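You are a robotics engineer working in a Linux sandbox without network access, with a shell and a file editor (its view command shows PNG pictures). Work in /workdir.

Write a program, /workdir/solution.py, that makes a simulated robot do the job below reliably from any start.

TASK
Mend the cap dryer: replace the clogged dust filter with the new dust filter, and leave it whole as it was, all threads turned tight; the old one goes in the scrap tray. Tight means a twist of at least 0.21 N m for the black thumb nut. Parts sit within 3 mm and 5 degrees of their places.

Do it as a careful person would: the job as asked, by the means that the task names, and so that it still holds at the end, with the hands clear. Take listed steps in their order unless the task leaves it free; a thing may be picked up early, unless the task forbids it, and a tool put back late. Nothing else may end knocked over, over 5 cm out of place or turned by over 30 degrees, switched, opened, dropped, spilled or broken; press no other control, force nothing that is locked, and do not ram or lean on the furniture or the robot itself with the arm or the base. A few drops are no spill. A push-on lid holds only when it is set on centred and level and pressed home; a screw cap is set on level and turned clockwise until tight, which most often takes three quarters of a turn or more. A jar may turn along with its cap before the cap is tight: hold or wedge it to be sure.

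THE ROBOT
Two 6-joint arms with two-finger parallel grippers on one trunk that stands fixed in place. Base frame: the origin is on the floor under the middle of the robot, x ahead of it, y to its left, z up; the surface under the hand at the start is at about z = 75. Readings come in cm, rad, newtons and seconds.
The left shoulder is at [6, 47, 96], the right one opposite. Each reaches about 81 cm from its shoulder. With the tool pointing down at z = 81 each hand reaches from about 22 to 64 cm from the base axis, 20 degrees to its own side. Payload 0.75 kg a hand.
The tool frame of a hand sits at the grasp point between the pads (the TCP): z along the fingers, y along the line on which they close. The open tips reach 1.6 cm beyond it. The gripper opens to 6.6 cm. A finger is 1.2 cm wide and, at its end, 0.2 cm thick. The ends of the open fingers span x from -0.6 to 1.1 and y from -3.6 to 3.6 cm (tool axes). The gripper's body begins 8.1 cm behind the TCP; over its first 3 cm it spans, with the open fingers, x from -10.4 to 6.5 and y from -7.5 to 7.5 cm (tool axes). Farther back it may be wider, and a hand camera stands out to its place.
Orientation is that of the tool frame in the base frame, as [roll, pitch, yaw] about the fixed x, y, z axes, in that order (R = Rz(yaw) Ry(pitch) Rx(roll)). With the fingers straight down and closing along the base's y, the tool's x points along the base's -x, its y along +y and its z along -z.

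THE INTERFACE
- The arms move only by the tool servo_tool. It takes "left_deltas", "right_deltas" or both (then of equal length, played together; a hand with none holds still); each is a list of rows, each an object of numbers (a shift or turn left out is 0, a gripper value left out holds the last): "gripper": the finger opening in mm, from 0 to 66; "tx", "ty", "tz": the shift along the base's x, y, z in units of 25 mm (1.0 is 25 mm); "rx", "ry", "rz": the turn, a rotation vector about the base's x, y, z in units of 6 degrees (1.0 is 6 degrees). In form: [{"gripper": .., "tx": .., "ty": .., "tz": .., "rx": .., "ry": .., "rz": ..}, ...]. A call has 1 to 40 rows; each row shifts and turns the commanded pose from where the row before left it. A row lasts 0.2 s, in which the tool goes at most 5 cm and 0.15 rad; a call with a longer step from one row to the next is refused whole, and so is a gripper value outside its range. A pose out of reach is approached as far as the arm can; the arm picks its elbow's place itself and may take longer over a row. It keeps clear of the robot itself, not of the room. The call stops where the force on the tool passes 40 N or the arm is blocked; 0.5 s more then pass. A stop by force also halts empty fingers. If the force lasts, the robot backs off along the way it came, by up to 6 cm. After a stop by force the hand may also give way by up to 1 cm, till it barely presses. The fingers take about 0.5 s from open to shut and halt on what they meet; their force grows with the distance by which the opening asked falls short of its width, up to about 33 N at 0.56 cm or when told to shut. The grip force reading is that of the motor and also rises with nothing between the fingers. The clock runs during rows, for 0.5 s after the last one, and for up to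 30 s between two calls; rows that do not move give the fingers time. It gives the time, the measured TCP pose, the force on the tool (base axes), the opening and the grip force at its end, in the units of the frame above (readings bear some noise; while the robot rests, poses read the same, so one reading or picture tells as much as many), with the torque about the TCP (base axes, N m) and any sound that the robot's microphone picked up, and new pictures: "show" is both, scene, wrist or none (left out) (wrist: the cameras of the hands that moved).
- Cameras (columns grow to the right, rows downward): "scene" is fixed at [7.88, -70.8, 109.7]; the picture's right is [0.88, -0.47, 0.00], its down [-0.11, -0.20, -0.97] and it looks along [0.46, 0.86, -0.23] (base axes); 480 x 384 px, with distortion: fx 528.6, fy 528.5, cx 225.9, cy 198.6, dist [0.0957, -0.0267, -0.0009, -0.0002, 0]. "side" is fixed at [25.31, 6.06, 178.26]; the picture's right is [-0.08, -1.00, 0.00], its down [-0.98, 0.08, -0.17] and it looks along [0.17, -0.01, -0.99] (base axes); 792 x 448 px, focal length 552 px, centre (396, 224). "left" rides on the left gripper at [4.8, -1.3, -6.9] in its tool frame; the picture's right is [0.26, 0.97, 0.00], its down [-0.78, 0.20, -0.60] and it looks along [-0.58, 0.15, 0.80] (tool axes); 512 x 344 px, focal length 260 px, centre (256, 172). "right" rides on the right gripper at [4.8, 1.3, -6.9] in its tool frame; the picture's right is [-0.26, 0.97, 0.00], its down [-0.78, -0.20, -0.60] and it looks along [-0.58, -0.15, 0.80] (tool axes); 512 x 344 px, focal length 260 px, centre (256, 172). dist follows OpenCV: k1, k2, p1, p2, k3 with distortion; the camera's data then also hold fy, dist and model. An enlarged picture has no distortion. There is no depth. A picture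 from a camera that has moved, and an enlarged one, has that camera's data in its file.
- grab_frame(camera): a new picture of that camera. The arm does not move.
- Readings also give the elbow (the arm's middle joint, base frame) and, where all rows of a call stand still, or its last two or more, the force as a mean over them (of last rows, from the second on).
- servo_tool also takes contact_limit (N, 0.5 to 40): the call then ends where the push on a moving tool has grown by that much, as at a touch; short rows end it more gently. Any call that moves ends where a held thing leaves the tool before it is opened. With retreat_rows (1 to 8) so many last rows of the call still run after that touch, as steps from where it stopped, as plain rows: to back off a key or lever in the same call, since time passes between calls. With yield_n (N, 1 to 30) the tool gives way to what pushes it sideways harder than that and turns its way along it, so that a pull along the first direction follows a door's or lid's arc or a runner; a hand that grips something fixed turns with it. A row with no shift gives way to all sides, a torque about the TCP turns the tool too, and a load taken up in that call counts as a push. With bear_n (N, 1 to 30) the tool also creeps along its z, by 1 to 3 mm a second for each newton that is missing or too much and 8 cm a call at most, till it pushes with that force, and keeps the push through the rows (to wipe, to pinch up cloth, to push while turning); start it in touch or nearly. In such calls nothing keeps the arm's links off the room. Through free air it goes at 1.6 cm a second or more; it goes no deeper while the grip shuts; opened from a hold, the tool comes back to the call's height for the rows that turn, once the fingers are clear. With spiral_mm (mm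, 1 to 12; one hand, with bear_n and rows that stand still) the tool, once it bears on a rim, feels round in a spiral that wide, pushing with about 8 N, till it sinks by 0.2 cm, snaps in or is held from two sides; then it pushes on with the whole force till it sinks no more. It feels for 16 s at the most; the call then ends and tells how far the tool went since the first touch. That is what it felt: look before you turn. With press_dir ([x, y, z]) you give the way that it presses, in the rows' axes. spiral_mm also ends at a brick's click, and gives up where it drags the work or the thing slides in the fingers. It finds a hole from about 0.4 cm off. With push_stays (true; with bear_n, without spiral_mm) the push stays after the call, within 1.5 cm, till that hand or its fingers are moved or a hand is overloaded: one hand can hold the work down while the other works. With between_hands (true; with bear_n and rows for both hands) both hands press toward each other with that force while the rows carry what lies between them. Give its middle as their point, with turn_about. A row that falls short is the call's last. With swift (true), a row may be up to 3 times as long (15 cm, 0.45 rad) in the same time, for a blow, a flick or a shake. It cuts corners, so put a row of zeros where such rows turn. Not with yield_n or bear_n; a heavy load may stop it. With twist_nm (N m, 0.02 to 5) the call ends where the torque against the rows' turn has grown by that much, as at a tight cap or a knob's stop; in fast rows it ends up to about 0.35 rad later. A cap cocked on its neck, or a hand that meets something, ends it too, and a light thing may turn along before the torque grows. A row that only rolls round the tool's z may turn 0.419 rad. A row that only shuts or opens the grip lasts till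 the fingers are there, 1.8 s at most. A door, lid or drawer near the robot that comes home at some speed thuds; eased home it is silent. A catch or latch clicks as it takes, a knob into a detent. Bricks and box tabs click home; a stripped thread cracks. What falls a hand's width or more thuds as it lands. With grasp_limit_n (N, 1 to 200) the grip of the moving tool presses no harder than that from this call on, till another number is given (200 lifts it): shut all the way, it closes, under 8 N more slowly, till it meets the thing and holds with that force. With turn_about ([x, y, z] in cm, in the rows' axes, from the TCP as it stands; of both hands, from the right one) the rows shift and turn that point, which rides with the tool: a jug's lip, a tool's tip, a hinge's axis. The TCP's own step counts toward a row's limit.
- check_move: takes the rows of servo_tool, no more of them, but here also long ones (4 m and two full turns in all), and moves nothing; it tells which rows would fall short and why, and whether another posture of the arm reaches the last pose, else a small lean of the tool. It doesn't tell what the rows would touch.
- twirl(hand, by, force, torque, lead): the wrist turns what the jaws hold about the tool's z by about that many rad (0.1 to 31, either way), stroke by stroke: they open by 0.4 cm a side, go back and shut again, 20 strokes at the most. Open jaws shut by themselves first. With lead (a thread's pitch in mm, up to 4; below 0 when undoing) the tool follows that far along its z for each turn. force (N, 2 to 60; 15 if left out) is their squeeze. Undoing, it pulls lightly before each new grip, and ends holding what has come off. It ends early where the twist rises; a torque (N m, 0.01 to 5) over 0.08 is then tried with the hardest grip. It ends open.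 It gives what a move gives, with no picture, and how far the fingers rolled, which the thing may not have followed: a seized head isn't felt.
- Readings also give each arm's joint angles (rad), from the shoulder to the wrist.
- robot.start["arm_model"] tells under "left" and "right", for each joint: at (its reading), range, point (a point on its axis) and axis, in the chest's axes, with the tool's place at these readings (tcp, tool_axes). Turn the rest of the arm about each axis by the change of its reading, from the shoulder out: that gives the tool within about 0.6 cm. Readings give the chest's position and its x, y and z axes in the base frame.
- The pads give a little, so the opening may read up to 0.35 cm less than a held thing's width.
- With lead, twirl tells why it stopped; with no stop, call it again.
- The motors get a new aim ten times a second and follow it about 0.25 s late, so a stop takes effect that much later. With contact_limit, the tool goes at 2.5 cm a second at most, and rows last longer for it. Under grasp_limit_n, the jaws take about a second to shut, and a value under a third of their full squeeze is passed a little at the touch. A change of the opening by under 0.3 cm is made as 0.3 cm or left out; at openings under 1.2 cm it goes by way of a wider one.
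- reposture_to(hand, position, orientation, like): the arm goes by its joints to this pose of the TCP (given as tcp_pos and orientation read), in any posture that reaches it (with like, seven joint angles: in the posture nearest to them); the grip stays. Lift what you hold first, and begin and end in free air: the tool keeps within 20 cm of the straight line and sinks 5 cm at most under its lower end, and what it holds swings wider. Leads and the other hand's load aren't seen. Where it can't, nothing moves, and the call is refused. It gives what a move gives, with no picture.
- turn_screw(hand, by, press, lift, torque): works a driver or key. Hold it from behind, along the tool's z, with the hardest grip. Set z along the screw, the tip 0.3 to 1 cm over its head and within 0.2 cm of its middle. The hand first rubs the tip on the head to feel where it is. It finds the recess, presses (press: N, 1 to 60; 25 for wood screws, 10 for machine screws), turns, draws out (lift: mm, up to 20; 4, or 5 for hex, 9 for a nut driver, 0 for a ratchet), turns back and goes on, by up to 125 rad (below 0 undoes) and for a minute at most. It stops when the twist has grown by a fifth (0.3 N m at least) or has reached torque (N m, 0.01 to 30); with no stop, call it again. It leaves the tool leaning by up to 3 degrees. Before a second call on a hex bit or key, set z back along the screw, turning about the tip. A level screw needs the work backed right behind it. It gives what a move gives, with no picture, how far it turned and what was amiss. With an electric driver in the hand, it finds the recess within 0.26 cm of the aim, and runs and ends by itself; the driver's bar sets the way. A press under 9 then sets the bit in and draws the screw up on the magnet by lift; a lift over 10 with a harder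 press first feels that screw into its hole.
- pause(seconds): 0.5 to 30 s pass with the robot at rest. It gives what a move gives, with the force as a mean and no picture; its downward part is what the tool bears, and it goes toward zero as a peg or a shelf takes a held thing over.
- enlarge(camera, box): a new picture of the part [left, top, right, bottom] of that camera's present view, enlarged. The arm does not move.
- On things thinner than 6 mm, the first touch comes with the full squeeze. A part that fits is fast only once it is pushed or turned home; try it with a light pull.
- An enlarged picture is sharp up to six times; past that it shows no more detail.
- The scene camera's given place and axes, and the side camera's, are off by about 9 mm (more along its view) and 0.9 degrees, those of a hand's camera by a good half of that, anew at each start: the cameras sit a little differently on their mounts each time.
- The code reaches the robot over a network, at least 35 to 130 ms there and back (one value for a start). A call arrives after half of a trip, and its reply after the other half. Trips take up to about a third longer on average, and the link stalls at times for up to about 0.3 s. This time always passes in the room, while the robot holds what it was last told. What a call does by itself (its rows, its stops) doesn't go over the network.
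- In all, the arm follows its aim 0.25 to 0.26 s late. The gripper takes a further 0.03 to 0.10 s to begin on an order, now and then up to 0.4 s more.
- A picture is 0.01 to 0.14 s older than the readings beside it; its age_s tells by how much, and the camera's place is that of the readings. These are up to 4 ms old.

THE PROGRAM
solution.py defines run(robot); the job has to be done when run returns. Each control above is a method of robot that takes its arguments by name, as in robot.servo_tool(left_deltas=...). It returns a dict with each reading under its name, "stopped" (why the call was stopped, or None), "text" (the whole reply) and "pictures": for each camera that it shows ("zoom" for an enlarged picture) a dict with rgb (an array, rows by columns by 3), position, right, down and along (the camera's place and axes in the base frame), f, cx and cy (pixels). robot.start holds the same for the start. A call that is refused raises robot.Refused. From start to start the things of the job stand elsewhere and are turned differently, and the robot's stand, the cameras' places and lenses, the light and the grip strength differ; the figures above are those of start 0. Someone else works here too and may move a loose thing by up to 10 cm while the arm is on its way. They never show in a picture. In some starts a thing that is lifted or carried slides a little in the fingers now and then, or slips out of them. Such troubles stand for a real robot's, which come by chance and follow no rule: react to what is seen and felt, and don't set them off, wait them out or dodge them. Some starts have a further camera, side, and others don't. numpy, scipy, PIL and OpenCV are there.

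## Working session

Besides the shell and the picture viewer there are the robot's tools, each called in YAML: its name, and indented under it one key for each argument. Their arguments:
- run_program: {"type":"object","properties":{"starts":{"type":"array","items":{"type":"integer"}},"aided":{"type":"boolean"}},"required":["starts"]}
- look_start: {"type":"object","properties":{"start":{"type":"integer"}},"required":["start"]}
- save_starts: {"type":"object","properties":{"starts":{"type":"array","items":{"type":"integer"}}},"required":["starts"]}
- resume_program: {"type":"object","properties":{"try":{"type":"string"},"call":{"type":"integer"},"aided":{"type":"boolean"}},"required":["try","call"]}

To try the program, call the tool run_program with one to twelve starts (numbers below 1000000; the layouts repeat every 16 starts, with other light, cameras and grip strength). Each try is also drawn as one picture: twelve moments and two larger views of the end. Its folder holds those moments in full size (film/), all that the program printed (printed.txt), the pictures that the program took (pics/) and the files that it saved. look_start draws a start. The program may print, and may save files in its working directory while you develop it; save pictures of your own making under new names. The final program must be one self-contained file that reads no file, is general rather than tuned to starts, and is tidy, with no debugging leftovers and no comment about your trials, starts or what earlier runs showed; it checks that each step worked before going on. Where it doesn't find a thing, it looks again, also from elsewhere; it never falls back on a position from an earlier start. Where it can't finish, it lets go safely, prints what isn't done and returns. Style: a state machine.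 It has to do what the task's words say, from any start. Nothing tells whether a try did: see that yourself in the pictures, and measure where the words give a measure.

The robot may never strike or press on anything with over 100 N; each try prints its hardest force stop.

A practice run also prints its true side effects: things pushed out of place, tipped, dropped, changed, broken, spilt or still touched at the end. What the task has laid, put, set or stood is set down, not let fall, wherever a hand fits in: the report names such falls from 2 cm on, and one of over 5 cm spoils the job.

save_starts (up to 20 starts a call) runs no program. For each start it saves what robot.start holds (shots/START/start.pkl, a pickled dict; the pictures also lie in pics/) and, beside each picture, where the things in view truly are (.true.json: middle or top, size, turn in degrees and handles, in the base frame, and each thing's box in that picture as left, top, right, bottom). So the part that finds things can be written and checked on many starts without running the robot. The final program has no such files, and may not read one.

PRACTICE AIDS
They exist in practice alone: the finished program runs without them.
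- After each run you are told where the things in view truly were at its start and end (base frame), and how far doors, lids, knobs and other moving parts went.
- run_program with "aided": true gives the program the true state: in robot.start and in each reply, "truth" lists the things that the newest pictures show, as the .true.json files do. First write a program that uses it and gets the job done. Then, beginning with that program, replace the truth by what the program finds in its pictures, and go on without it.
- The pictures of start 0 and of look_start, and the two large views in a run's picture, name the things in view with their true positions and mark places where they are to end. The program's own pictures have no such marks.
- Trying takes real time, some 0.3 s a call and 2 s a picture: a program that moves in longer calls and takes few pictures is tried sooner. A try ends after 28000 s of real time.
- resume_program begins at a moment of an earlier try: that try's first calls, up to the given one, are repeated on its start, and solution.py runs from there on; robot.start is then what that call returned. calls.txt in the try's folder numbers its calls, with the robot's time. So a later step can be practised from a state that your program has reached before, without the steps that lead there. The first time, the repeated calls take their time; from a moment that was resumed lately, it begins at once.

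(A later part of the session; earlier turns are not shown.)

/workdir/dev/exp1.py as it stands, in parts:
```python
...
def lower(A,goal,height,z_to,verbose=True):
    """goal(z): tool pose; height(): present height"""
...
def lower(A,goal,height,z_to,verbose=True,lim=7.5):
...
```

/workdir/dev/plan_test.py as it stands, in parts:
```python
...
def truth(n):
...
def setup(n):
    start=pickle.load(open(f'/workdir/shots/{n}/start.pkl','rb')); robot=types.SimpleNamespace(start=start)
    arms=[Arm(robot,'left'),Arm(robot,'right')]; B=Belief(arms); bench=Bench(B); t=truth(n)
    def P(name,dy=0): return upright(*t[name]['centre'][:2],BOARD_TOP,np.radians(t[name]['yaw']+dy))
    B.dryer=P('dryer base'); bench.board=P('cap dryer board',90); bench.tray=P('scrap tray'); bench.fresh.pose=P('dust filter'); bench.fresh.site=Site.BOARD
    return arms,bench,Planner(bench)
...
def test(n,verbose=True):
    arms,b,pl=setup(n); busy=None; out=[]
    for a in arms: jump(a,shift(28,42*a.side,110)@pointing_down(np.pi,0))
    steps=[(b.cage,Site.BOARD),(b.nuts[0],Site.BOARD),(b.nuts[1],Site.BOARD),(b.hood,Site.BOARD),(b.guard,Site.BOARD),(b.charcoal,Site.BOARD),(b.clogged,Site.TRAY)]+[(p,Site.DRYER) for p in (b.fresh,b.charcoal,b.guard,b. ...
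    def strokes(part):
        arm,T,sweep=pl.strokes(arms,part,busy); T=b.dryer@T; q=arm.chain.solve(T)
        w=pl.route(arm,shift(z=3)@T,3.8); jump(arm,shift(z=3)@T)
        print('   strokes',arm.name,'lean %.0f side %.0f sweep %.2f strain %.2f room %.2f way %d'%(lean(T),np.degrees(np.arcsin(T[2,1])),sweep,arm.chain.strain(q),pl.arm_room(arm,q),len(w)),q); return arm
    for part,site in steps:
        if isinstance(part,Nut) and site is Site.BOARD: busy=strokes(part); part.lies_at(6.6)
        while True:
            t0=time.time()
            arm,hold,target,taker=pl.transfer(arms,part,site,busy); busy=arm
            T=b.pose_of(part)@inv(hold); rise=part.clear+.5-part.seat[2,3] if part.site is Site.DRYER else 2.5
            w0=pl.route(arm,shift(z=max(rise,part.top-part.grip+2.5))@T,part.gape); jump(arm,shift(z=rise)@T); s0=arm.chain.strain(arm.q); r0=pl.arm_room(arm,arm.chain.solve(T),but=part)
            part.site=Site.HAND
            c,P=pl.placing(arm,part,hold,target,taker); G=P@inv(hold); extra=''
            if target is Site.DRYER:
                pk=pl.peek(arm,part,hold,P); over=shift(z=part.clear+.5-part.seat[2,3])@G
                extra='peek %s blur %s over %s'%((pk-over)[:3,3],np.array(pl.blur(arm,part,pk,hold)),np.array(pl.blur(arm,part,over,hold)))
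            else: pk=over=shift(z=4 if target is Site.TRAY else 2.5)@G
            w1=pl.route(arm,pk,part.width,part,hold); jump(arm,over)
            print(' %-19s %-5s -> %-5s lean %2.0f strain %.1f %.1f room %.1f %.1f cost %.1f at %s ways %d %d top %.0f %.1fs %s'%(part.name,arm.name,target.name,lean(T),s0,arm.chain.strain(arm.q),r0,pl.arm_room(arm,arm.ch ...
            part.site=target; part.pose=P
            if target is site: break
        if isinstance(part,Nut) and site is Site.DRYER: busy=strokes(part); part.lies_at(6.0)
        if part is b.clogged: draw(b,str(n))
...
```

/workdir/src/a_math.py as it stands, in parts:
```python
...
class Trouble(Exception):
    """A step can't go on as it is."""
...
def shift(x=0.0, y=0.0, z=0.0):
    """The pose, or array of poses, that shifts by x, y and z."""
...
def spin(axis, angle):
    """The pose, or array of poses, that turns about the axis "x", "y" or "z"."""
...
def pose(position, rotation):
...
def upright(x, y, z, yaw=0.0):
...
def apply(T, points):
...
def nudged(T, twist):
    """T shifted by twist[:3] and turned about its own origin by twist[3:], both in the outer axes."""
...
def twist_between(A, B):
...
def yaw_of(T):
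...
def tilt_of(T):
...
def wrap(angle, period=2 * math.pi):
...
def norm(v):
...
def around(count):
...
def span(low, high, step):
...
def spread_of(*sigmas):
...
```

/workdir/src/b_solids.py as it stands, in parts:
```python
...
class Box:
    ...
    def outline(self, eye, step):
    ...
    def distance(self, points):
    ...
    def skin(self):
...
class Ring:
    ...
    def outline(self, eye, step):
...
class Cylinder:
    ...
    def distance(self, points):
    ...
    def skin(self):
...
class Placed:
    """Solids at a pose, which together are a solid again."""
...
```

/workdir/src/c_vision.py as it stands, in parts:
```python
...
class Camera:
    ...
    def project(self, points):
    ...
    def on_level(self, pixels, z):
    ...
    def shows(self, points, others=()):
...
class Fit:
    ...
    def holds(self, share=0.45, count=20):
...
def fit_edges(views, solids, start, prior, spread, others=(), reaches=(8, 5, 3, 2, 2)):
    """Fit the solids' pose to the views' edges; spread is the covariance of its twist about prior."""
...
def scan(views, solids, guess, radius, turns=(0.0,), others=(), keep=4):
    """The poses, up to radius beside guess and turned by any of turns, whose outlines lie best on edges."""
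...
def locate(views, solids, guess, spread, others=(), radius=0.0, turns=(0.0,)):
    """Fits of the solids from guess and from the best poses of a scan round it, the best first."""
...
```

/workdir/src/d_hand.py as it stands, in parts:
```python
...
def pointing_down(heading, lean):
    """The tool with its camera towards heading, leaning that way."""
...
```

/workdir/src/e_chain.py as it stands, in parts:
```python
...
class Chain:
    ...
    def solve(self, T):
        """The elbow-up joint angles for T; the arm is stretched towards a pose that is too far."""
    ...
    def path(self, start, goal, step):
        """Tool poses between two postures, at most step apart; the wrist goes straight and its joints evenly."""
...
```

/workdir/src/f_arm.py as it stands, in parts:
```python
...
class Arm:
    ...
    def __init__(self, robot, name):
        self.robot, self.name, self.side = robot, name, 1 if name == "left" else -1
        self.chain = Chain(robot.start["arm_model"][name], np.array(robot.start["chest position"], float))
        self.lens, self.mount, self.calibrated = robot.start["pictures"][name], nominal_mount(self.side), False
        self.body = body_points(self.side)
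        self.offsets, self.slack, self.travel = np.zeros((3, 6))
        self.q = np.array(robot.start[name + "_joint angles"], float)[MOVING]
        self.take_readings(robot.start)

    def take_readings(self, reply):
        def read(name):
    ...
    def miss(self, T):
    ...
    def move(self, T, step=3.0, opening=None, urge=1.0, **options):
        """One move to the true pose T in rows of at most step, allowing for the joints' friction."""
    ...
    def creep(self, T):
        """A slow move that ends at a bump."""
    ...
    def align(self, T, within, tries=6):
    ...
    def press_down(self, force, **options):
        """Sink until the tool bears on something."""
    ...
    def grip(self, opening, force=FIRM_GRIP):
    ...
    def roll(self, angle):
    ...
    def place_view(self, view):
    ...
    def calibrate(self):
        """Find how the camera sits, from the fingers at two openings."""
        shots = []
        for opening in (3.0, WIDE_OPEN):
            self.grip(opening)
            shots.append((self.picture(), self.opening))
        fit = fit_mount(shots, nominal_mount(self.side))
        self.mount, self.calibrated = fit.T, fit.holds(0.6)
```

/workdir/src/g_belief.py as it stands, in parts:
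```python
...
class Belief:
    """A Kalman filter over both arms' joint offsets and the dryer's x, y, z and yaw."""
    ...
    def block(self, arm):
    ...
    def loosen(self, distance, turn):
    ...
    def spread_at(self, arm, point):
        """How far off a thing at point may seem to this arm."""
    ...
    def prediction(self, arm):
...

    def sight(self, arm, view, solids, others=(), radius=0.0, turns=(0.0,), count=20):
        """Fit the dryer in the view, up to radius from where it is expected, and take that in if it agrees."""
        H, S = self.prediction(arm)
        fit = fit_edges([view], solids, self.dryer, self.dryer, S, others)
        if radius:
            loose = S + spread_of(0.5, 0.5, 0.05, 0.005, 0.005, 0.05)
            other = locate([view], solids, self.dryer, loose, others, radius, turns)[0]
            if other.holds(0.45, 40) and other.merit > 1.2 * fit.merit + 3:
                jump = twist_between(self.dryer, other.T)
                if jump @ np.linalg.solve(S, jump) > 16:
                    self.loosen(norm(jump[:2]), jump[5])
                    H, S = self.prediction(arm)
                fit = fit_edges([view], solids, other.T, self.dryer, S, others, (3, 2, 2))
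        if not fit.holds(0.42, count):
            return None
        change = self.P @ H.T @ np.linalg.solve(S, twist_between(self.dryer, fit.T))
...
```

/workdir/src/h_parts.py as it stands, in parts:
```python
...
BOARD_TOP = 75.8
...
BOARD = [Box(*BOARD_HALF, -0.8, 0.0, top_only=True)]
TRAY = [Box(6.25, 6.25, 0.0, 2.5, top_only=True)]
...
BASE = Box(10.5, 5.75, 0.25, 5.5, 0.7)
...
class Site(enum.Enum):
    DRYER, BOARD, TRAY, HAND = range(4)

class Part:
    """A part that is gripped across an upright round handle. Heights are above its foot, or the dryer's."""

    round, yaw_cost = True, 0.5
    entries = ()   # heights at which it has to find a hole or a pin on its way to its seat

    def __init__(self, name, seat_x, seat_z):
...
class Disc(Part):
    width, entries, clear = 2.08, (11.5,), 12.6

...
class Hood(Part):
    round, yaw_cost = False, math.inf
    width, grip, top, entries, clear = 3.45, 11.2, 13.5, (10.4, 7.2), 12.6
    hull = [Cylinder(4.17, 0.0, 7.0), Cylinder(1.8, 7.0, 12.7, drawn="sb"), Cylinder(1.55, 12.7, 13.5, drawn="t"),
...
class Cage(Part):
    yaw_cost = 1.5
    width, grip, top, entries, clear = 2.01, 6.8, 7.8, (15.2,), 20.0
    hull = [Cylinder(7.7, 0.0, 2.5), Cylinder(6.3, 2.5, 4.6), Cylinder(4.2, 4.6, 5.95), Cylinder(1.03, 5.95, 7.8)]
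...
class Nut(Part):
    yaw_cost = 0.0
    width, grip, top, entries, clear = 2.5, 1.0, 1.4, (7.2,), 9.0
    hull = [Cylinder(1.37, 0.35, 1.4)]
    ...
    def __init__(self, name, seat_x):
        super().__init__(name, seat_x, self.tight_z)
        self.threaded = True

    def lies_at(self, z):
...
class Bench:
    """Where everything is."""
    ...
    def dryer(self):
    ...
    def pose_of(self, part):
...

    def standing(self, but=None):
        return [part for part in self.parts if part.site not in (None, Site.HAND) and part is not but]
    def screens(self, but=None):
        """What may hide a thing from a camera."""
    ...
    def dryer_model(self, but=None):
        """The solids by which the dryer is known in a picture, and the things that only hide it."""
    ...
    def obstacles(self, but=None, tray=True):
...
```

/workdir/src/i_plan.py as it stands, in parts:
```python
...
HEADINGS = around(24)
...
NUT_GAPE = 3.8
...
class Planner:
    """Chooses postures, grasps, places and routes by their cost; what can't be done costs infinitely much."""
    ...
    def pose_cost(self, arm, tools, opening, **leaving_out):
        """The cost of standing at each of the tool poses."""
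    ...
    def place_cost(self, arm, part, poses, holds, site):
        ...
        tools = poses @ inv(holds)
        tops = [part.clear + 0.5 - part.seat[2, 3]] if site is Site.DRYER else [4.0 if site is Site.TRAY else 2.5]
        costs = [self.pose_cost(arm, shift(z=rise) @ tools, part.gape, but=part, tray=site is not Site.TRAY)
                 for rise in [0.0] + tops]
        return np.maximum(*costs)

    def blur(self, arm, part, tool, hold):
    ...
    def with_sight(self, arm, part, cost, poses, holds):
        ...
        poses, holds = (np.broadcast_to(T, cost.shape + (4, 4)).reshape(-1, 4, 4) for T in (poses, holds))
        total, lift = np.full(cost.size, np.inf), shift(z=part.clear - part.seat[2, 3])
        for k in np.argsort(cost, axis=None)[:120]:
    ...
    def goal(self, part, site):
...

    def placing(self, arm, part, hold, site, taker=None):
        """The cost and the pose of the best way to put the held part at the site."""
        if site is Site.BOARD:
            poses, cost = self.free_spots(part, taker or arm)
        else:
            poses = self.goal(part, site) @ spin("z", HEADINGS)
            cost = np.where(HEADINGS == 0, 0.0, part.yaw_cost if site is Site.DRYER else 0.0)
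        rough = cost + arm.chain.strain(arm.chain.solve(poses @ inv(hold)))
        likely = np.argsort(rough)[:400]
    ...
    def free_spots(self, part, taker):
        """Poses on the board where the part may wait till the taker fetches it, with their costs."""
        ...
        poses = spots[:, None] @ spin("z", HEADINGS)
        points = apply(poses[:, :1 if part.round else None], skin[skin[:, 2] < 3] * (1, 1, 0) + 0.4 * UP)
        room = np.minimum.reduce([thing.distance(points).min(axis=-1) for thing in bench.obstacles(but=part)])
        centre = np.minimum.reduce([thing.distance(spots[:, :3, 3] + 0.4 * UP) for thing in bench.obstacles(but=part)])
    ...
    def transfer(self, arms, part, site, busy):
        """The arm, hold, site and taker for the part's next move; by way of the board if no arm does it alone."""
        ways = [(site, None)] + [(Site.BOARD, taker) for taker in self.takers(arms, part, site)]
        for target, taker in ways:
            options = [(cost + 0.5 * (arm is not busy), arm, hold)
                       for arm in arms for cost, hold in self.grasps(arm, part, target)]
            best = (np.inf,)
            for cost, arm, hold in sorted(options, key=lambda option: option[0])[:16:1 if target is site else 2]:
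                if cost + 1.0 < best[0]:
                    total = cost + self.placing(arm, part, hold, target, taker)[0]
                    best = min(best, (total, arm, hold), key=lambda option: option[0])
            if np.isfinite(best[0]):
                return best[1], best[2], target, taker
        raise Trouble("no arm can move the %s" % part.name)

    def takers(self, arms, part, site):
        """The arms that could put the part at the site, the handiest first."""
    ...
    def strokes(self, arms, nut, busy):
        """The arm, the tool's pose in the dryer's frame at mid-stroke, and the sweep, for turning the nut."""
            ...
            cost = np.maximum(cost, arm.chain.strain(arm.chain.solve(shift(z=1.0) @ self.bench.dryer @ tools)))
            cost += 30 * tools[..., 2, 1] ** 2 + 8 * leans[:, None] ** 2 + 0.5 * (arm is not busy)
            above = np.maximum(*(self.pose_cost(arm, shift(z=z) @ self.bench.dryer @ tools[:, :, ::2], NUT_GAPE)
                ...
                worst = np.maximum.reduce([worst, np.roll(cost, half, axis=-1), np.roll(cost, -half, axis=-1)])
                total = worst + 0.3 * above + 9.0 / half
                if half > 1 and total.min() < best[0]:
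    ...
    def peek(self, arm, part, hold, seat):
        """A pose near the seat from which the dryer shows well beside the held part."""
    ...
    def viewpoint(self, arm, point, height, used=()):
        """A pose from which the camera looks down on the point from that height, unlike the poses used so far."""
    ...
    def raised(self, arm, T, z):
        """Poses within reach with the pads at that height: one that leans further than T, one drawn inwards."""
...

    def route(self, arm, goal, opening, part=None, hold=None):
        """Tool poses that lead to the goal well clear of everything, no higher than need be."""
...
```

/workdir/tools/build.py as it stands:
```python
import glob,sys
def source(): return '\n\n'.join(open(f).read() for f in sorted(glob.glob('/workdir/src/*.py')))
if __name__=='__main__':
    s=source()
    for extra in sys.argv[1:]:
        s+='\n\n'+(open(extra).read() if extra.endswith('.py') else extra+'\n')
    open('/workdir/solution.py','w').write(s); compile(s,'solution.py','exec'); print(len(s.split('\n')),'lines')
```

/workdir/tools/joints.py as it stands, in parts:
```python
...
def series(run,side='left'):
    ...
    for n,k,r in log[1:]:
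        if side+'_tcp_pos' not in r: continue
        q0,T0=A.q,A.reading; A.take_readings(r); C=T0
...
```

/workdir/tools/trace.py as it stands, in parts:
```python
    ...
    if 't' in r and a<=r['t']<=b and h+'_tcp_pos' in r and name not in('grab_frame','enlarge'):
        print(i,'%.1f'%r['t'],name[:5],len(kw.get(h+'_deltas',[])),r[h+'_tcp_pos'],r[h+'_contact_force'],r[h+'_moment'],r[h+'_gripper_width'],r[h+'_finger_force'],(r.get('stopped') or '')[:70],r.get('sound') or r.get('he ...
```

```bash
cd /workdir && python3 - <<'E'
s=open('src/h_parts.py').read()
s=s.replace('''    """A part that is gripped across an upright round handle. Heights are above its foot, or the dryer's."""

    round, yaw_cost = True, 0.5
    entries = ()   # heights at which it has to find a hole or a pin on its way to its seat
''','''    """A part that is gripped across an upright round handle, width wide, at the height grip above its foot.

    Coming down to its seat, its foot is free of the dryer down to clear and meets a pin or a hole at entry.
    """

    round, yaw_cost = True, 0.5
''')
s=s.replace("width, entries, clear = 2.08, (11.5,), 12.6","width, entry, clear = 2.08, 11.5, 13.0")
s=s.replace("width, grip, top, entries, clear = 3.45, 11.2, 13.5, (10.4, 7.2), 12.6","width, grip, top, entry, clear = 3.45, 11.2, 13.5, 7.2, 13.0")
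s=s.replace("width, grip, top, entries, clear = 2.01, 6.8, 7.8, (15.2,), 20.0","width, grip, top, entry, clear = 2.01, 6.8, 7.8, 15.2, 20.3")
s=s.replace("width, grip, top, entries, clear = 2.5, 1.0, 1.4, (7.2,), 9.0","width, grip, top, entry, clear = 2.5, 1.0, 1.4, 7.2, 9.5")
s=s.replace('''        self.threaded = True
''','''        self.threaded = self.tight = True
''')
s=s.replace('''    def standing(self''','''    def lift_from(self, part, T, site):
        """How far the part has to rise from the pose T to be free."""
        if site is Site.DRYER or (site is Site.ASTRAY and T[2, 3] > BOARD_TOP + 4):
            return max(2.5, self.dryer[2, 3] + part.clear - T[2, 3])
        return 4.0 if site is Site.TRAY else 2.5

    def standing(self''')
s=s.replace("DRYER, BOARD, TRAY, HAND = range(4)","DRYER, BOARD, TRAY, HAND, ASTRAY = range(5)")
open('src/h_parts.py','w').write(s)

s=open('src/i_plan.py').read()
s=s.replace('''        tops = [part.clear + 0.5 - part.seat[2, 3]] if site is Site.DRYER else [4.0 if site is Site.TRAY else 2.5]
        costs = [self.pose_cost(arm, shift(z=rise) @ tools, part.gape, but=part, tray=site is not Site.TRAY)
                 for rise in [0.0] + tops]
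        return np.maximum(*costs)
''','''        lift = self.bench.lift_from(part, poses.reshape(-1, 4, 4)[0], site)
        return np.maximum(*(self.pose_cost(arm, shift(z=z) @ tools, part.gape, but=part, tray=site is not Site.TRAY)
                            for z in (0.0, lift)))
''')
s=s.replace("part.clear + 0.5 - part.seat[2, 3]","part.clear - part.seat[2, 3]")
s=s.replace('''    def placing(self, arm, part, hold, site, taker=None):
        """The cost and the pose of the best way to put the held part at the site."""
        if site is Site.BOARD:
            poses, cost = self.free_spots(part, taker or arm)
        else:
            poses = self.goal(part, site) @ spin("z", HEADINGS)
            cost = np.where(HEADINGS == 0, 0.0, part.yaw_cost if site is Site.DRYER else 0.0)
        rough''','''    def places(self, part, site, taker):
        """The poses that the part may take at the site, with their costs."""
        if site is Site.BOARD:
            return self.free_spots(part, taker)
        turned = part.yaw_cost if site is Site.DRYER else 0.0
        return self.goal(part, site) @ spin("z", HEADINGS), np.where(HEADINGS == 0, 0.0, turned)

    def placing(self, arm, part, hold, site, poses, cost):
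        """The cost and the pose of the best of these places for the held part."""
        rough''')
s=s.replace('''        for target, taker in ways:
            options = [(cost + 0.5 * (arm is not busy), arm, hold)
                       for arm in arms for cost, hold in self.grasps(arm, part, target)]
            best = (np.inf,)
            for cost, arm, hold in sorted(options, key=lambda option: option[0])[:16:1 if target is site else 2]:
                if cost + 1.0 < best[0]:
                    total = cost + self.placing(arm, part, hold, target, taker)[0]
                    best = min(best, (total, arm, hold), key=lambda option: option[0])
            if np.isfinite(best[0]):
                return best[1], best[2], target, taker
''','''        for target, taker in ways:
            best = (np.inf,)
            for arm in sorted(arms, key=lambda arm: arm is not busy):
                grasps = self.grasps(arm, part, target)
                places = self.places(part, target, taker or arm) if grasps else None
                for cost, hold in grasps:
                    cost += 0.5 * (arm is not busy)
                    if cost + places[1].min() + 0.5 < best[0]:
                        cost += self.placing(arm, part, hold, target, *places)[0]
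                        best = (cost, arm, hold) if cost < best[0] else best
            if np.isfinite(best[0]):
                return best[1], best[2], target, taker or best[1]
''')
s=s.replace("8 * leans[:, None] ** 2","25 * leans[:, None] ** 2")
s=s.replace("9.0 / half","7.0 / half")
s=s.replace('''        points = apply(poses[:, :1 if part.round else None], skin[skin[:, 2] < 3] * (1, 1, 0) + 0.4 * UP)
''','''        points = apply(poses[:, :1 if part.round else None], skin[skin[:, 2] == skin[:, 2].min()] * (1, 1, 0) + 0.4 * UP)
''')
s=s.replace('''    def route(self''','''    def above(self, arm, T, rise, opening):
        """The tool so far above T, or as near to that as the arm can stand."""
        tools = np.array([shift(z=rise) @ T] + self.raised(arm, T, apply(T, PADS)[2] + rise))
        return tools[(self.pose_cost(arm, tools, opening) + (0.0, 0.7, 1.5)).argmin()]

    def route(self''')
open('src/i_plan.py','w').write(s)
s=open('dev/plan_test.py').read()
s=s.replace("pl.placing(arm,part,hold,target,taker)","pl.placing(arm,part,hold,target,*pl.places(part,target,taker))").replace("part.clear+.5","part.clear")
s=s.replace("pl.route(arm,shift(z=3)@T,3.8); jump(arm,shift(z=3)@T)","pl.route(arm,pl.above(arm,T,3,3.8),3.8); jump(arm,pl.above(arm,T,3,3.8))").replace("shift(z=max(rise,part.top-part.grip+2.5))@T","pl.above(arm,T,part.top-part.grip+4.5,part.gape)")
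open('dev/plan_test.py','w').write(s)
E
cat > src/j_job.py <<'E'
# ---------------------------------------------------------------- the job

TIGHT = 0.21        # N m, as the task asks
TIGHT_AIM = 0.32
ALL_TURNS = around(36)[:18]   # the base, the hood and the tray look the same turned half round
LOOKOUTS = ((41, 10), (41, -8), (36, 24), (48, -20), (50, 12), (32, 0))


class State(enum.Enum):
    """Each state is run by the method of Job with its name, which gives the next state."""

    (SURVEY, CHOOSE, UNSCREW, PLAN, APPROACH, GRASP, LIFT, CARRY, SET_DOWN, SEAT, RELEASE, SCREW, TIGHTEN,
     RECOVER, SEARCH, GIVE_UP, FINISH, END) = range(18)


def teal_spots(view):
    """Pixels in the middle of the view's teal patches, the largest first."""
    mask = ((view.tones[..., 1] < -2.0) & (view.tones[..., 2] < -0.8)).astype(np.uint8)
    _, _, stats, middles = cv2.connectedComponentsWithStats(mask)
    areas = stats[1:, cv2.CC_STAT_AREA]
    return [middles[1 + k] + 0.5 for k in np.argsort(-areas)[:4] if areas[k] > 60]


def levelled(T, z=BOARD_TOP):
    return upright(T[0, 3], T[1, 3], z, yaw_of(T))


class Job:
    def __init__(self, robot):
        self.robot, self.arms = robot, [Arm(robot, "left"), Arm(robot, "right")]
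        self.belief = Belief(self.arms)
        self.bench = bench = Bench(self.belief)
        self.planner = Planner(bench)
        outer = [bench.cage, *bench.nuts, bench.hood, bench.guard, bench.charcoal]
        self.steps = ([(part, Site.BOARD) for part in outer] + [(bench.clogged, Site.TRAY)]
                      + [(part, Site.DRYER) for part in [bench.fresh] + outer[::-1]])
        self.state, self.troubles, self.last_trouble = State.SURVEY, 0, ""
        self.arm = self.hold = self.site = self.taker = self.target = self.stroke = None

    def run(self):
        while self.state is not State.END:
            try:
                self.state = getattr(self, self.state.name.lower())()
            except (Trouble, self.robot.Refused) as trouble:
                self.troubles, self.last_trouble = self.troubles + 1, str(trouble)
                self.state = State.RECOVER if self.troubles < 9 else State.GIVE_UP

    @property
    def part(self):
        return self.steps[0][0]

    # ------------------------------------------------------------ moving about

    def travel(self, goal, opening=None):
        arm, holding = self.arm, self.steps and self.part.site is Site.HAND
        load = (self.part, self.hold) if holding else ()
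        for T in self.planner.route(arm, goal, max(arm.opening, opening or 0), *load):
            arm.go(T, 2.0 if holding else 3.0, opening)

    def rest(self):
        self.travel(shift(28, 42 * self.arm.side, BOARD_TOP + 34) @ pointing_down(math.pi, 0.1))

    def use(self, arm):
        if self.arm not in (None, arm):
            self.rest()
        self.arm = arm

    def look_from_above(self, point, height, used):
        used.append(self.planner.viewpoint(self.arm, np.array([point[0], point[1], BOARD_TOP]), height, used))
        self.travel(used[-1], WIDE_OPEN)
        if not self.arm.calibrated:
            self.arm.calibrate()
        return self.arm.look()

    # ------------------------------------------------------------ seeing

    def sight_dryer(self, view, radius=0.0, turns=(0.0,), but=None):
        solids, others = self.bench.dryer_model(but)
        if self.part.site is Site.HAND:
            others.append(Placed(self.part.solids, self.arm.T @ self.hold))
        return self.belief.sight(self.arm, view, solids, others, radius, turns)

    def find_dryer(self, view):
        """Find the dryer for the first time, by the teal knob of its cage."""
        bench, fits = self.bench, []
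        solids = [BASE] + [Placed(part.solids, part.seat) for part in (bench.cage, bench.hood, *bench.nuts)]
        for pixel in teal_spots(view):
            x, y, _ = view.on_level(pixel, BOARD_TOP + bench.cage.seat[2, 3] + bench.cage.top - 0.5)
            guess = shift(x, y, BOARD_TOP)
            spread = self.belief.spread_at(self.arm, guess[:3, 3]) + spread_of(1, 1, 0.3, 0.01, 0.01, 0.1)
            for start in scan([view], [BASE], guess, 3.5, ALL_TURNS, keep=3):
                knob = twist_between(start, guess)[:3] / (bench.cage.seat[2, 3] + bench.cage.top)
                start = nudged(start, np.r_[0, 0, 0, np.cross(UP, knob)])
                fits.append(fit_edges([view], solids, start, levelled(start), spread))
        best = max(fits, key=lambda fit: fit.merit, default=None)
        if best and best.holds(0.45, 50):
            self.belief.dryer = levelled(best.T)
            self.belief.take_in(self.arm, view, solids, (), best.T)

    def find_loose(self, views, part, guess, radius):
        """Fit a part that stands on the board within radius of guess; gives whether it is there."""
        bench = self.bench
        spread = spread_of(1, 1, 0.35, 0.03, 0.03, 0.1)
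        turns = (0.0,) if part.round else wrap(ALL_TURNS, math.pi)
        for fit in locate(views, part.solids, guess, spread, bench.screens(part), radius, turns):
            room = min(thing.distance(fit.T[:3, 3] + 0.3 * UP) for thing in bench.obstacles(part, tray=False))
            if fit.holds(0.55, 20) and room > 0.8 * part.hull[0].radius:
                part.pose = fit.T
                return True
        return False

    def find_tray(self, views, guess, radius):
        others = self.bench.screens()
        if self.part.site is Site.HAND:
            others.append(Placed(self.part.solids, self.arm.T @ self.hold))
        spread = spread_of(1, 1, 0.35, 0.03, 0.03, 0.1)
        for fit in locate(views, TRAY, guess, spread, others, radius, wrap(ALL_TURNS[:9], math.pi / 2)):
            if fit.holds(0.55, 25):
                self.bench.tray = levelled(fit.T)
                return True
        return False

    def sits_right(self, view, part):
        """Whether the view shows the part on its seat."""
        seat = self.bench.dryer @ part.seat
        spread = spread_of(0.3, 0.3, 0.3, 0.04, 0.04, 0.05)
        fit = locate([view], part.solids, seat, spread, self.bench.screens(part), 0.8)[0]
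        off = twist_between(seat, fit.T)
        return fit.holds(0.45, 15) and norm(off[:3]) < 0.35 and norm(off[3:5]) < 0.08

    def observe(self, radius):
        """Look at the part where it lies. Gives how far it is from where it was thought to be."""
        part, before, view = self.part, self.bench.pose_of(self.part), self.arm.look()
        if part.site is Site.DRYER:
            found = self.sight_dryer(view, radius)
        else:
            found = self.find_loose([view], part, levelled(before) if part.site is Site.BOARD else before, radius)
        if not found:
            raise Trouble("the %s isn't where it was" % part.name)
        moved = twist_between(before, self.bench.pose_of(part))
        return norm(moved[:3]) + 8 * abs(moved[5])

    def inspect_hold(self):
        """Look at how the part sits in the fingers, and give the view."""
        arm, part, view = self.arm, self.part, self.arm.look()
        if abs(arm.opening - part.width) > 0.45:
            raise Trouble("the %s isn't in the fingers" % part.name)
        held, across = arm.T @ self.hold, arm.T[:3, 1]
        swing = np.r_[np.cross(across, held[:3, 3] - apply(arm.T, PADS)), across]
        spread = spread_of(0.25, 0.25, 0.25, 0.02, 0.02, 0.06) + np.outer(swing, swing) * 0.12 ** 2
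        best = locate([view], part.solids, held, spread, radius=0.8)[0]
        for angle in (0.15, -0.15, 0.3, -0.3, 0.5, -0.5):
            if best.share < 0.6:
                swung = arm.T @ shift(*PADS) @ spin("y", angle) @ shift(*-PADS) @ self.hold
                best = max(best, locate([view], part.solids, swung, spread, radius=0.8)[0], key=lambda fit: fit.merit)
        if not best.holds(0.4, 15):
            raise Trouble("the %s can't be made out in the fingers" % part.name)
        self.hold = inv(arm.T) @ best.T
        return view

    # ------------------------------------------------------------ states: taking stock

    def survey(self):
        bench, views = self.bench, []
        for arm in self.arms:
            arm.go(shift(z=max(0.0, BOARD_TOP + 31 - arm.T[2, 3])) @ arm.T, 2.0)
        self.use(self.arms[0])
        used = {arm: [] for arm in self.arms}
        self.arm = self.arms[1]
        for k, point in enumerate(LOOKOUTS):
            self.use(self.arms[k % 2])
            for _ in range(2):
                view = self.look_from_above(point, 38.0, used[self.arm])
                if bench.dryer is None:
                    self.find_dryer(view)
                if bench.dryer is not None and self.sight_dryer(view, 6.0):
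                    views.append(view)
            if k and views and self.take_stock(views):
                return State.CHOOSE
        self.last_trouble = "the dryer, the new filter or the tray can't be found"
        return State.GIVE_UP

    def take_stock(self, views):
        bench = self.bench
        middle, spread = shift(42, 5, BOARD_TOP), spread_of(1, 1, 0.3, 0.01, 0.01, 0.03)
        board = locate(views, BOARD, middle, spread, bench.screens(), 14.0, span(-0.1, 0.1, 0.025))[0]
        if not (board.holds(0.3, 60) and all(arm.calibrated for arm in self.arms)):
            return False
        board = levelled(board.T)
        if not self.find_tray(views, board @ shift(y=-10), 22.0):
            return False
        if not self.find_loose(views, bench.fresh, board @ shift(y=10), 22.0):
            return False
        bench.board, bench.fresh.site = board, Site.BOARD
        return True

    def choose(self):
        part, site = self.steps[0]
        on_stud = isinstance(part, Nut) and part.site is Site.DRYER
        if part.site is site and (not on_stud or part.tight):
            self.steps, self.troubles = self.steps[1:], 0
            return State.CHOOSE if self.steps else State.FINISH
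        if on_stud and site is Site.DRYER:
            return State.SCREW
        return State.UNSCREW if on_stud and part.threaded else State.PLAN

    # ------------------------------------------------------------ states: moving a part

    def plan(self):
        arm, self.hold, self.site, self.taker = self.planner.transfer(self.arms, *self.steps[0], self.arm)
        self.use(arm)
        return State.APPROACH

    def grasp_pose(self, rise=0.0):
        return shift(z=rise) @ self.bench.pose_of(self.part) @ inv(self.hold)

    def approach(self):
        part, arm = self.part, self.arm
        over = part.top - part.grip + 1.5
        self.travel(self.planner.above(arm, self.grasp_pose(), over + 3.0, part.gape), part.gape)
        if self.observe(3.5) > 2.0:
            return State.PLAN
        arm.go(self.planner.above(arm, self.grasp_pose(), over, part.gape), 1.0)
        return State.GRASP if self.observe(2.0) < 1.0 else State.PLAN

    def grasp(self):
        part, arm, bench = self.part, self.arm, self.bench
        arm.align(self.grasp_pose(part.top - part.grip + 1.0), 0.25, 2)
        arm.creep(self.grasp_pose(0.2))
        if self.observe(1.0) > 0.6:
            raise Trouble("the %s has moved" % part.name)
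        arm.align(self.grasp_pose(), 0.1, 3)
        before = arm.T
        arm.grip(0.0)
        if abs(arm.opening - part.width) > 0.35:
            raise Trouble("the fingers missed the %s" % part.name)
        self.hold = inv(before) @ bench.pose_of(part)
        return State.LIFT

    def lift(self):
        part, arm, bench = self.part, self.arm, self.bench
        start, site, part.pose = arm.T, part.site, bench.pose_of(part)
        part.site = Site.HAND
        for rise in (0.6, 1.4, bench.lift_from(part, part.pose, site)):
            arm.go(shift(z=rise) @ start, 0.5)
            if rise < 2 and arm.miss(shift(z=rise) @ start)[2] > 0.35:
                arm.go(start, 0.5, urge=0.0)
                part.site = site
                if isinstance(part, Nut) and site is Site.DRYER:
                    part.threaded = True
                raise Trouble("the %s doesn't come off" % part.name)
        if site is Site.DRYER:
            self.belief.loosen(0.15, 0.015)
        self.inspect_hold()
        return State.CARRY

    def carry(self):
        part, arm, planner = self.part, self.arm, self.planner
        cost, self.target = planner.placing(arm, part, self.hold, self.site, *planner.places(part, self.site, self.taker))
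        if not np.isfinite(cost):
            if self.site is Site.BOARD:
                raise Trouble("there is no place for the %s" % part.name)
            self.site = Site.BOARD
            return State.CARRY
        if self.site is Site.DRYER:
            self.travel(planner.peek(arm, part, self.hold, self.target))
            self.target = inv(self.bench.dryer) @ self.target
            return State.SEAT
        self.travel(shift(z=self.bench.lift_from(part, self.target, self.site)) @ self.target @ inv(self.hold))
        return State.SET_DOWN

    def set_down(self):
        part, arm, bench = self.part, self.arm, self.bench
        view = self.inspect_hold()
        if self.site is Site.TRAY:
            if not self.find_tray([view], bench.tray, 3.0):
                raise Trouble("the tray isn't where it was")
            self.target = upright(*self.planner.goal(part, Site.TRAY)[:3, 3], yaw_of(self.target))
            arm.go(shift(z=3.5) @ self.target @ inv(self.hold), 1.0)
        arm.creep(shift(z=0.8) @ self.target @ inv(self.hold))
        arm.press_down(2.0)
        if (arm.T @ self.hold)[2, 3] > self.target[2, 3] + 0.9:
            raise Trouble("something is under the %s" % part.name)
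        return State.RELEASE

    def seat(self):
        part, arm, bench = self.part, self.arm, self.bench

        def at(height):
            return bench.dryer @ shift(z=height - part.seat[2, 3]) @ self.target @ inv(self.hold)

        def seated():
            return (inv(bench.dryer) @ arm.T @ self.hold)[2, 3] < part.seat[2, 3] + 0.3

        if not self.sight_dryer(self.inspect_hold(), 2.5):
            raise Trouble("the dryer can't be made out")
        arm.go(at(part.clear), 1.0)
        arm.align(at(part.clear), 0.15, 2)
        arm.creep(at(part.entry + 0.7))
        self.sight_dryer(self.inspect_hold())
        arm.align(at(part.entry + 0.3), 0.06)
        if not isinstance(part, Nut):
            arm.press_down(3.0)
        if not seated():
            arm.press_down(4.0, spiral_mm=4)
        self.belief.loosen(0.1, 0.01)
        if not seated():
            raise Trouble("the %s doesn't find its seat" % part.name)
        return State.RELEASE

    def let_go(self):
        arm, part = self.arm, self.part
        arm.grip(part.gape)
        arm.creep(shift(z=part.top - part.grip + 1.0) @ arm.T)

    def release(self):
        part, arm = self.part, self.arm
        part.site, part.pose = self.site, arm.T @ self.hold
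        self.let_go()
        arm.go(self.planner.above(arm, arm.T, 2.0, part.gape), 1.5)
        if part.site is Site.DRYER:
            view = arm.look()
            if not (self.sight_dryer(view, 1.5) and self.sits_right(view, part)):
                raise Trouble("the %s doesn't sit right" % part.name)
        else:
            self.observe(1.5)
        return State.CHOOSE

    # ------------------------------------------------------------ states: the nuts

    def stroke_pose(self, height, roll=0.0):
        """The tool round the nut with its foot at that height."""
        return self.bench.dryer @ shift(z=height - Nut.tight_z) @ self.stroke @ spin("z", roll)

    def straddle(self):
        """Bring the open fingers round the nut. Gives the sweep of a stroke."""
        nut = self.part
        arm, self.stroke, sweep = self.planner.strokes(self.arms, nut, self.arm)
        self.use(arm)
        height = nut.seat[2, 3]
        self.travel(self.planner.above(arm, self.stroke_pose(height), 4.0, NUT_GAPE), NUT_GAPE)
        self.observe(3.0)
        arm.go(self.planner.above(arm, self.stroke_pose(height), 1.8, NUT_GAPE), 1.0)
        self.observe(1.0)
        arm.align(self.stroke_pose(height + 1.3), 0.2, 2)
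        arm.creep(self.stroke_pose(height + 0.2))
        arm.align(self.stroke_pose(height), 0.1, 3)
        return sweep

    def wind(self, turns, sweep, force, heights, **options):
        """Stroke the nut round by so many turns, following it between two heights. Gives why that stopped."""
        batches = math.ceil(2 * math.pi * turns / abs(3 * sweep))
        for height in np.linspace(*heights, batches):
            self.arm.go(self.stroke_pose(height, -sweep / 2), 0.5, urge=0.3)
            stopped = self.arm.strokes(3, sweep, NUT_GAPE, force, **options)
            if stopped:
                self.arm.grip(NUT_GAPE)
                return stopped
        return None

    def wrench(self, way, limit):
        """Grip the nut hard and turn it in small steps up to the limit. Gives the highest twist and the last."""
        arm, nut = self.arm, self.part
        arm.align(self.stroke_pose(nut.tight_z, -0.35 * way) @ shift(x=-PADS[0]), 0.1, 3)
        arm.play([arm.roll(0.06 * way)] * 2)
        friction, twists = max(way * arm.twist, 0.03), [0.0]
        arm.grip(0.0)
        width = arm.opening
        while len(twists) < 10 and twists[-1] < limit and arm.opening > width - 0.15:
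            if arm.play([arm.roll(0.05 * way)]):
                break
            twists.append(way * arm.twist - friction)
        arm.grip(NUT_GAPE)
        return max(twists), twists[-1]

    def unscrew(self):
        nut = self.part
        sweep = self.straddle()
        if nut.tight or self.troubles > 1:
            if not any(self.wrench(-1, math.inf)[1] < 0.08 for _ in range(4)):
                raise Trouble("the %s doesn't come loose" % nut.name)
        turns = 1.3 * nut.thread_turns if nut.tight else 2.5
        nut.tight = False
        for heights in ((nut.seat[2, 3], nut.loose_z - 0.2), (nut.loose_z - 0.2, nut.loose_z)):
            self.wind(turns / 2, -sweep, 8.0, heights)
        nut.threaded = False
        nut.lies_at(nut.loose_z)
        self.leave_nut()
        return State.CHOOSE

    def leave_nut(self):
        self.belief.loosen(0.3, 0.025)
        self.arm.go(self.stroke_pose(self.part.seat[2, 3]), 0.5)
        self.arm.creep(self.stroke_pose(self.part.seat[2, 3] + 1.5))

    def screw(self):
        nut = self.part
        sweep = self.straddle()
        if not nut.threaded:
            self.wind(1.0, min(sweep, 0.8), 8.0, (nut.loose_z, nut.loose_z - 0.1))
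            self.wind(nut.thread_turns - 1.5, sweep, 8.0, (nut.loose_z - 0.1, nut.tight_z + 0.1))
            nut.threaded = True
            nut.lies_at(nut.tight_z)
        self.wind(4.0, sweep, 16.0, (nut.tight_z, nut.tight_z), twist_nm=0.1)
        return State.TIGHTEN

    def tighten(self):
        nut, best = self.part, 0.0
        for _ in range(5):
            self.belief.loosen(0.2, 0.02)
            self.arm.go(self.stroke_pose(nut.tight_z + 0.2), 0.5)
            self.observe(1.0)
            twist = self.wrench(1, TIGHT_AIM)[0]
            best = max(best, twist)
            if twist >= TIGHT_AIM - 0.03 or twist < 0.1:
                break
        self.leave_nut()
        if best < TIGHT + 0.03:
            raise Trouble("the %s isn't tight yet" % nut.name)
        view = self.arm.look()
        if not (self.sight_dryer(view, 1.5) and self.sits_right(view, nut)):
            raise Trouble("the %s binds before it is down" % nut.name)
        nut.tight = True
        return State.CHOOSE

    # ------------------------------------------------------------ states: when something has gone wrong

    def recover(self):
        part, arm, bench = self.part, self.arm, self.bench
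        if bench.board is None:
            return State.SURVEY
        if part.site is Site.HAND:
            part.pose = arm.T @ self.hold
            if abs(arm.opening - part.width) < 0.45:
                over_dryer = norm((part.pose - bench.dryer @ part.seat)[:2, 3]) < 1.5
                rise = bench.lift_from(part, part.pose, Site.DRYER) if over_dryer else 1.5
                arm.creep(shift(z=min(rise, max(1.0, BOARD_TOP + part.clear - part.pose[2, 3]))) @ arm.T)
                if self.troubles % 3 == 0:
                    self.site = Site.BOARD
                self.inspect_hold()
                return State.CARRY
            part.site = Site.ASTRAY
        arm.grip(max(arm.opening, part.gape))
        arm.move(self.planner.above(arm, arm.T, part.top - part.grip + 2.0, part.gape), 0.5, contact_limit=20)
        return State.SEARCH

    def search(self):
        part, bench, used = self.part, self.bench, []
        last = bench.pose_of(part)
        for height, radius in ((24.0, 11.0), (30.0, 14.0), (36.0, 22.0), (38.0, 30.0)):
            view = self.look_from_above(last[:2, 3], max(height, last[2, 3] - BOARD_TOP + part.top + 14), used)
            seen = self.sight_dryer(view, 11.0, wrap(ALL_TURNS, math.pi), but=part)
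            if seen and part.site in (Site.DRYER, Site.ASTRAY) and self.sits_right(view, part):
                part.site = Site.DRYER
                return State.CHOOSE
            if self.find_loose([view], part, levelled(last), radius):
                in_tray = Placed(TRAY, bench.tray).distance(part.pose[:3, 3] + UP) < 0
                part.site = Site.TRAY if in_tray else Site.BOARD
                return State.CHOOSE
        self.last_trouble = "the %s can't be found" % part.name
        return State.GIVE_UP

    def give_up(self):
        left = ["%s to the %s" % (part.name, site.name.lower()) for part, site in self.steps]
        print("Stopped, because %s. Not done: %s." % (self.last_trouble, "; ".join(left)))
        try:
            if self.part.site is Site.HAND:
                self.site, self.taker = Site.BOARD, self.arm
                self.carry()
                self.arm.creep(shift(z=0.8) @ self.target @ inv(self.hold))
        except (Trouble, self.robot.Refused):
            pass
        try:
            if self.part.site is Site.HAND:
                for _ in range(3):
                    self.arm.press_down(2.0)
                self.part.site, self.part.pose = Site.ASTRAY, self.arm.T @ self.hold
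            self.let_go()
            self.rest()
        except (Trouble, self.robot.Refused):
            pass
        return State.END

    def finish(self):
        print("The new dust filter is in, the dryer is whole with both nuts tight, and the old filter is in the tray.")
        try:
            self.rest()
        except (Trouble, self.robot.Refused):
            pass
        return State.END


def run(robot):
    Job(robot).run()
E
python3 - <<'E'
s=open('/workdir/src/g_belief.py').read()
a=s.index('    def sight(')
s=s[:a]+'''    def sight(self, arm, view, solids, others=(), radius=0.0, turns=(0.0,)):
        """Look for the dryer up to radius from where it is expected, and take in what the view shows."""
        S = self.prediction(arm)[1]
        fit = fit_edges([view], solids, self.dryer, self.dryer, S, others)
        if radius:
            loose = S + spread_of(0.5, 0.5, 0.05, 0.005, 0.005, 0.05)
            other = locate([view], solids, self.dryer, loose, others, radius, turns)[0]
            if other.holds(0.45, 40) and other.merit > 1.2 * fit.merit + 3:
                fit, jump = other, twist_between(self.dryer, other.T)
                if jump @ np.linalg.solve(S, jump) > 16:
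                    self.loosen(norm(jump[:2]), jump[5])
        return self.take_in(arm, view, solids, others, fit.T)

    def take_in(self, arm, view, solids, others, start):
        """Fit the dryer from start and update the belief. Gives whether the view agreed."""
        H, S = self.prediction(arm)
        fit = fit_edges([view], solids, start, self.dryer, S, others, (3, 2))
        if not fit.holds(0.42, 18):
            return False
        change = self.P @ H.T @ np.linalg.solve(S, twist_between(self.dryer, fit.T))
        gain = fit.information @ inv(S @ fit.information + np.eye(6))
        self.P -= self.P @ H.T @ gain @ H @ self.P
        self.P = (self.P + self.P.T) / 2
        for each in self.arms:
            each.offsets = each.offsets + change[self.block(each)]
        self.dryer = nudged(self.dryer, np.r_[change[12:15], 0, 0, change[15]])
        arm.place_view(view)
        return True
'''
open('/workdir/src/g_belief.py','w').write(s)
E
cat > dev/harness.py <<'E'
# ======================= development harness =======================
import sys, pickle, time, io, os, traceback
np.set_printoptions(precision=2, suppress=True, linewidth=200)
RESUME = None; STOP = None; PATCH = None; HOOK = None
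_G = globals()
class _P(pickle.Pickler):
    def persistent_id(s, o):
        if isinstance(o, _Rec): return 'robot'
        if isinstance(o, enum.Enum): return ('enum', type(o).__name__, o.name)
        if isinstance(o, type) and _G.get(o.__name__) is o: return ('class', o.__name__)
class _U(pickle.Unpickler):
    def persistent_load(s, k): return s.robot if k == 'robot' else _G[k[1]][k[2]] if k[0] == 'enum' else _G[k[1]]
def dump(o, path):
    with open(path, 'wb') as f: _P(f).dump(o)
def load(path, robot=None):
    u = _U(open(path, 'rb')); u.robot = robot; return u.load()
class _Rec:
    def __init__(s, robot):
        s.r, s.start, s.Refused, s.n, s.t, s.truth, s.calls = robot, robot.start, robot.Refused, 0, 0.0, {}, open('rows.txt', 'w', buffering=1); s.take(robot.start)
    def take(s, r):
        seen = {}
        for t in r.get('truth', []): seen.setdefault(t['name'], []).append(t)
        s.truth.update(seen); s.t = r.get('t', s.t); s.last = r
    def __getattr__(s, name):
        def f(**kw):
            r = getattr(s.r, name)(**kw); s.n += 1; s.take(r)
            for side in ('left', 'right'):
                if side + '_deltas' in kw:
                    rows = kw[side + '_deltas']; tot = np.sum([[x[k] for k in ('tx', 'ty', 'tz', 'rx', 'ry', 'rz')] for x in rows], axis=0) * ([2.5] * 3 + [6] * 3)
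                    print(s.n, '%.1f' % s.t, side[0], len(rows), tot, rows[-1].get('gripper', ''), {k: v for k, v in kw.items() if 'deltas' not in k} or '', '|', r[side + '_tcp_pos'], 'F', r[side + '_contact_force'], 'M', r[side + '_moment'], 'w', r[side + '_gripper_width'], 'q', r[side + '_joint angles'], r['stopped'] or '', file=s.calls)
            extra = [l for l in r['text'].split('\n') if 'sound' in l.lower()]
            if r['stopped'] or extra: print('    ! call', s.n, r['stopped'], extra)
            if 'bear_n' in kw: print('    bear', kw['bear_n'], kw.get('spiral_mm'), r['text'].split('\n')[0][:260])
            return r
        return f
def fmt(e): return '%s %s' % (np.round(e[:3], 2), np.round(np.degrees(e[3:]), 1))
def bright(rgb, g=1.4): return np.ascontiguousarray(np.clip(255 * (rgb[..., ::-1] / 255.) ** (1 / g), 0, 255).astype(np.uint8))
def overlay(view, things, text=''):
    s = 1.5; im = cv2.resize(bright(view.rgb, 1.5), None, fx=s, fy=s, interpolation=cv2.INTER_CUBIC)
    for k, t in enumerate(things):
        rows = view.outline(t, things[:k] + things[k + 1:])
        for q in view.project(rows[::2, :3])[0]: cv2.circle(im, tuple(np.int32((q * s - .5) * 16)), 14, [(0, 255, 0), (0, 0, 255), (255, 0, 255), (0, 255, 255)][k % 4], -1, cv2.LINE_AA, 4)
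    cv2.putText(im, text, (5, 505), 0, .7, (0, 255, 255), 2); return im
def scene_things(job):
    b = job.bench; things = []
    if b.dryer is not None: things.append(Placed([BASE], b.dryer))
    if job.steps and job.part.site is Site.HAND: things.append(Placed(job.part.solids, job.arm.T @ job.hold))
    if b.dryer is not None: things += [Placed(p.solids, b.pose_of(p)) for p in b.standing()]
    if b.tray is not None: things.append(Placed(TRAY, b.tray))
    return things
def _instrument(job, rec):
    pend = []
    def flush():
        while pend:
            n, v, tag = pend.pop()
            cv2.imwrite('o%04d.jpg' % n, overlay(v, scene_things(job), '%d %s' % (n, tag)), [1, 85])
    look, play = Arm.look, Arm.play
    def look2(a):
        v = look(a); pend.append((rec.n, v, job.state.name)); dump((v, job), 'v%04d.pkl' % rec.n) if KEEP_VIEWS else None; return v
    def play2(a, *args, **kw): flush(); return play(a, *args, **kw)
    Arm.look, Arm.play = look2, play2
    loc, take, last = locate, Belief.take_in, {}
    fe = fit_edges
    def fe2(*a, **k): last['fit'] = f = fe(*a, **k); return f
    def loc2(views, solids, guess, *a, **k):
        t = time.process_time(); fits = loc(views, solids, guess, *a, **k); f = fits[0]
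        if sys._getframe(1).f_code.co_name != 'sight':
            print('    %d %s %.2f/%d' % (rec.n, sys._getframe(1).f_code.co_name, f.share, f.count), fmt(twist_between(guess, f.T)), 'at', f.T[:3, 3], 'tilt %.1f' % np.degrees(tilt_of(f.T)), '%.1fs' % (time.process_time() - t))
        return fits
    def take2(b, arm, *a):
        D, T = b.dryer, arm.T; ok = take(b, arm, *a); f = last['fit']
        print('    %d sight %s %.2f/%d' % (rec.n, 'ok' if ok else 'FAILED', f.share, f.count), 'tool rel', fmt(twist_between(inv(D) @ T, inv(b.dryer) @ arm.T)), 'dryer', b.dryer[:3, 3], '%.1f' % np.degrees(yaw_of(b.dryer)), 'off', np.degrees(arm.offsets).round(1)); return ok
    _G['fit_edges'], _G['locate'], Belief.take_in = fe2, loc2, take2
    fm = fit_mount
    def fm2(shots, nominal):
        f = fm(shots, nominal); print('    mount %.2f' % f.share, fmt(twist_between(nominal, f.T))); return f
    _G['fit_mount'] = fm2
    pd = Arm.press_down
    def pd2(a, *args, **kw):
        T, t = a.T, rec.t; pd(a, *args, **kw); H = a.T @ job.hold
        print('    pressed', fmt(twist_between(T, a.T)), 'part in dryer', (inv(job.bench.dryer) @ H)[:3, 3], 'F', a.force, '%.1fs' % (rec.t - t))
    Arm.press_down = pd2
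    wr = Job.wrench
    def wr2(j, *a):
        r = wr(j, *a); print('    wrench', a, np.array(r)); return r
    Job.wrench = wr2
    st = Planner.strokes
    def st2(p, *a):
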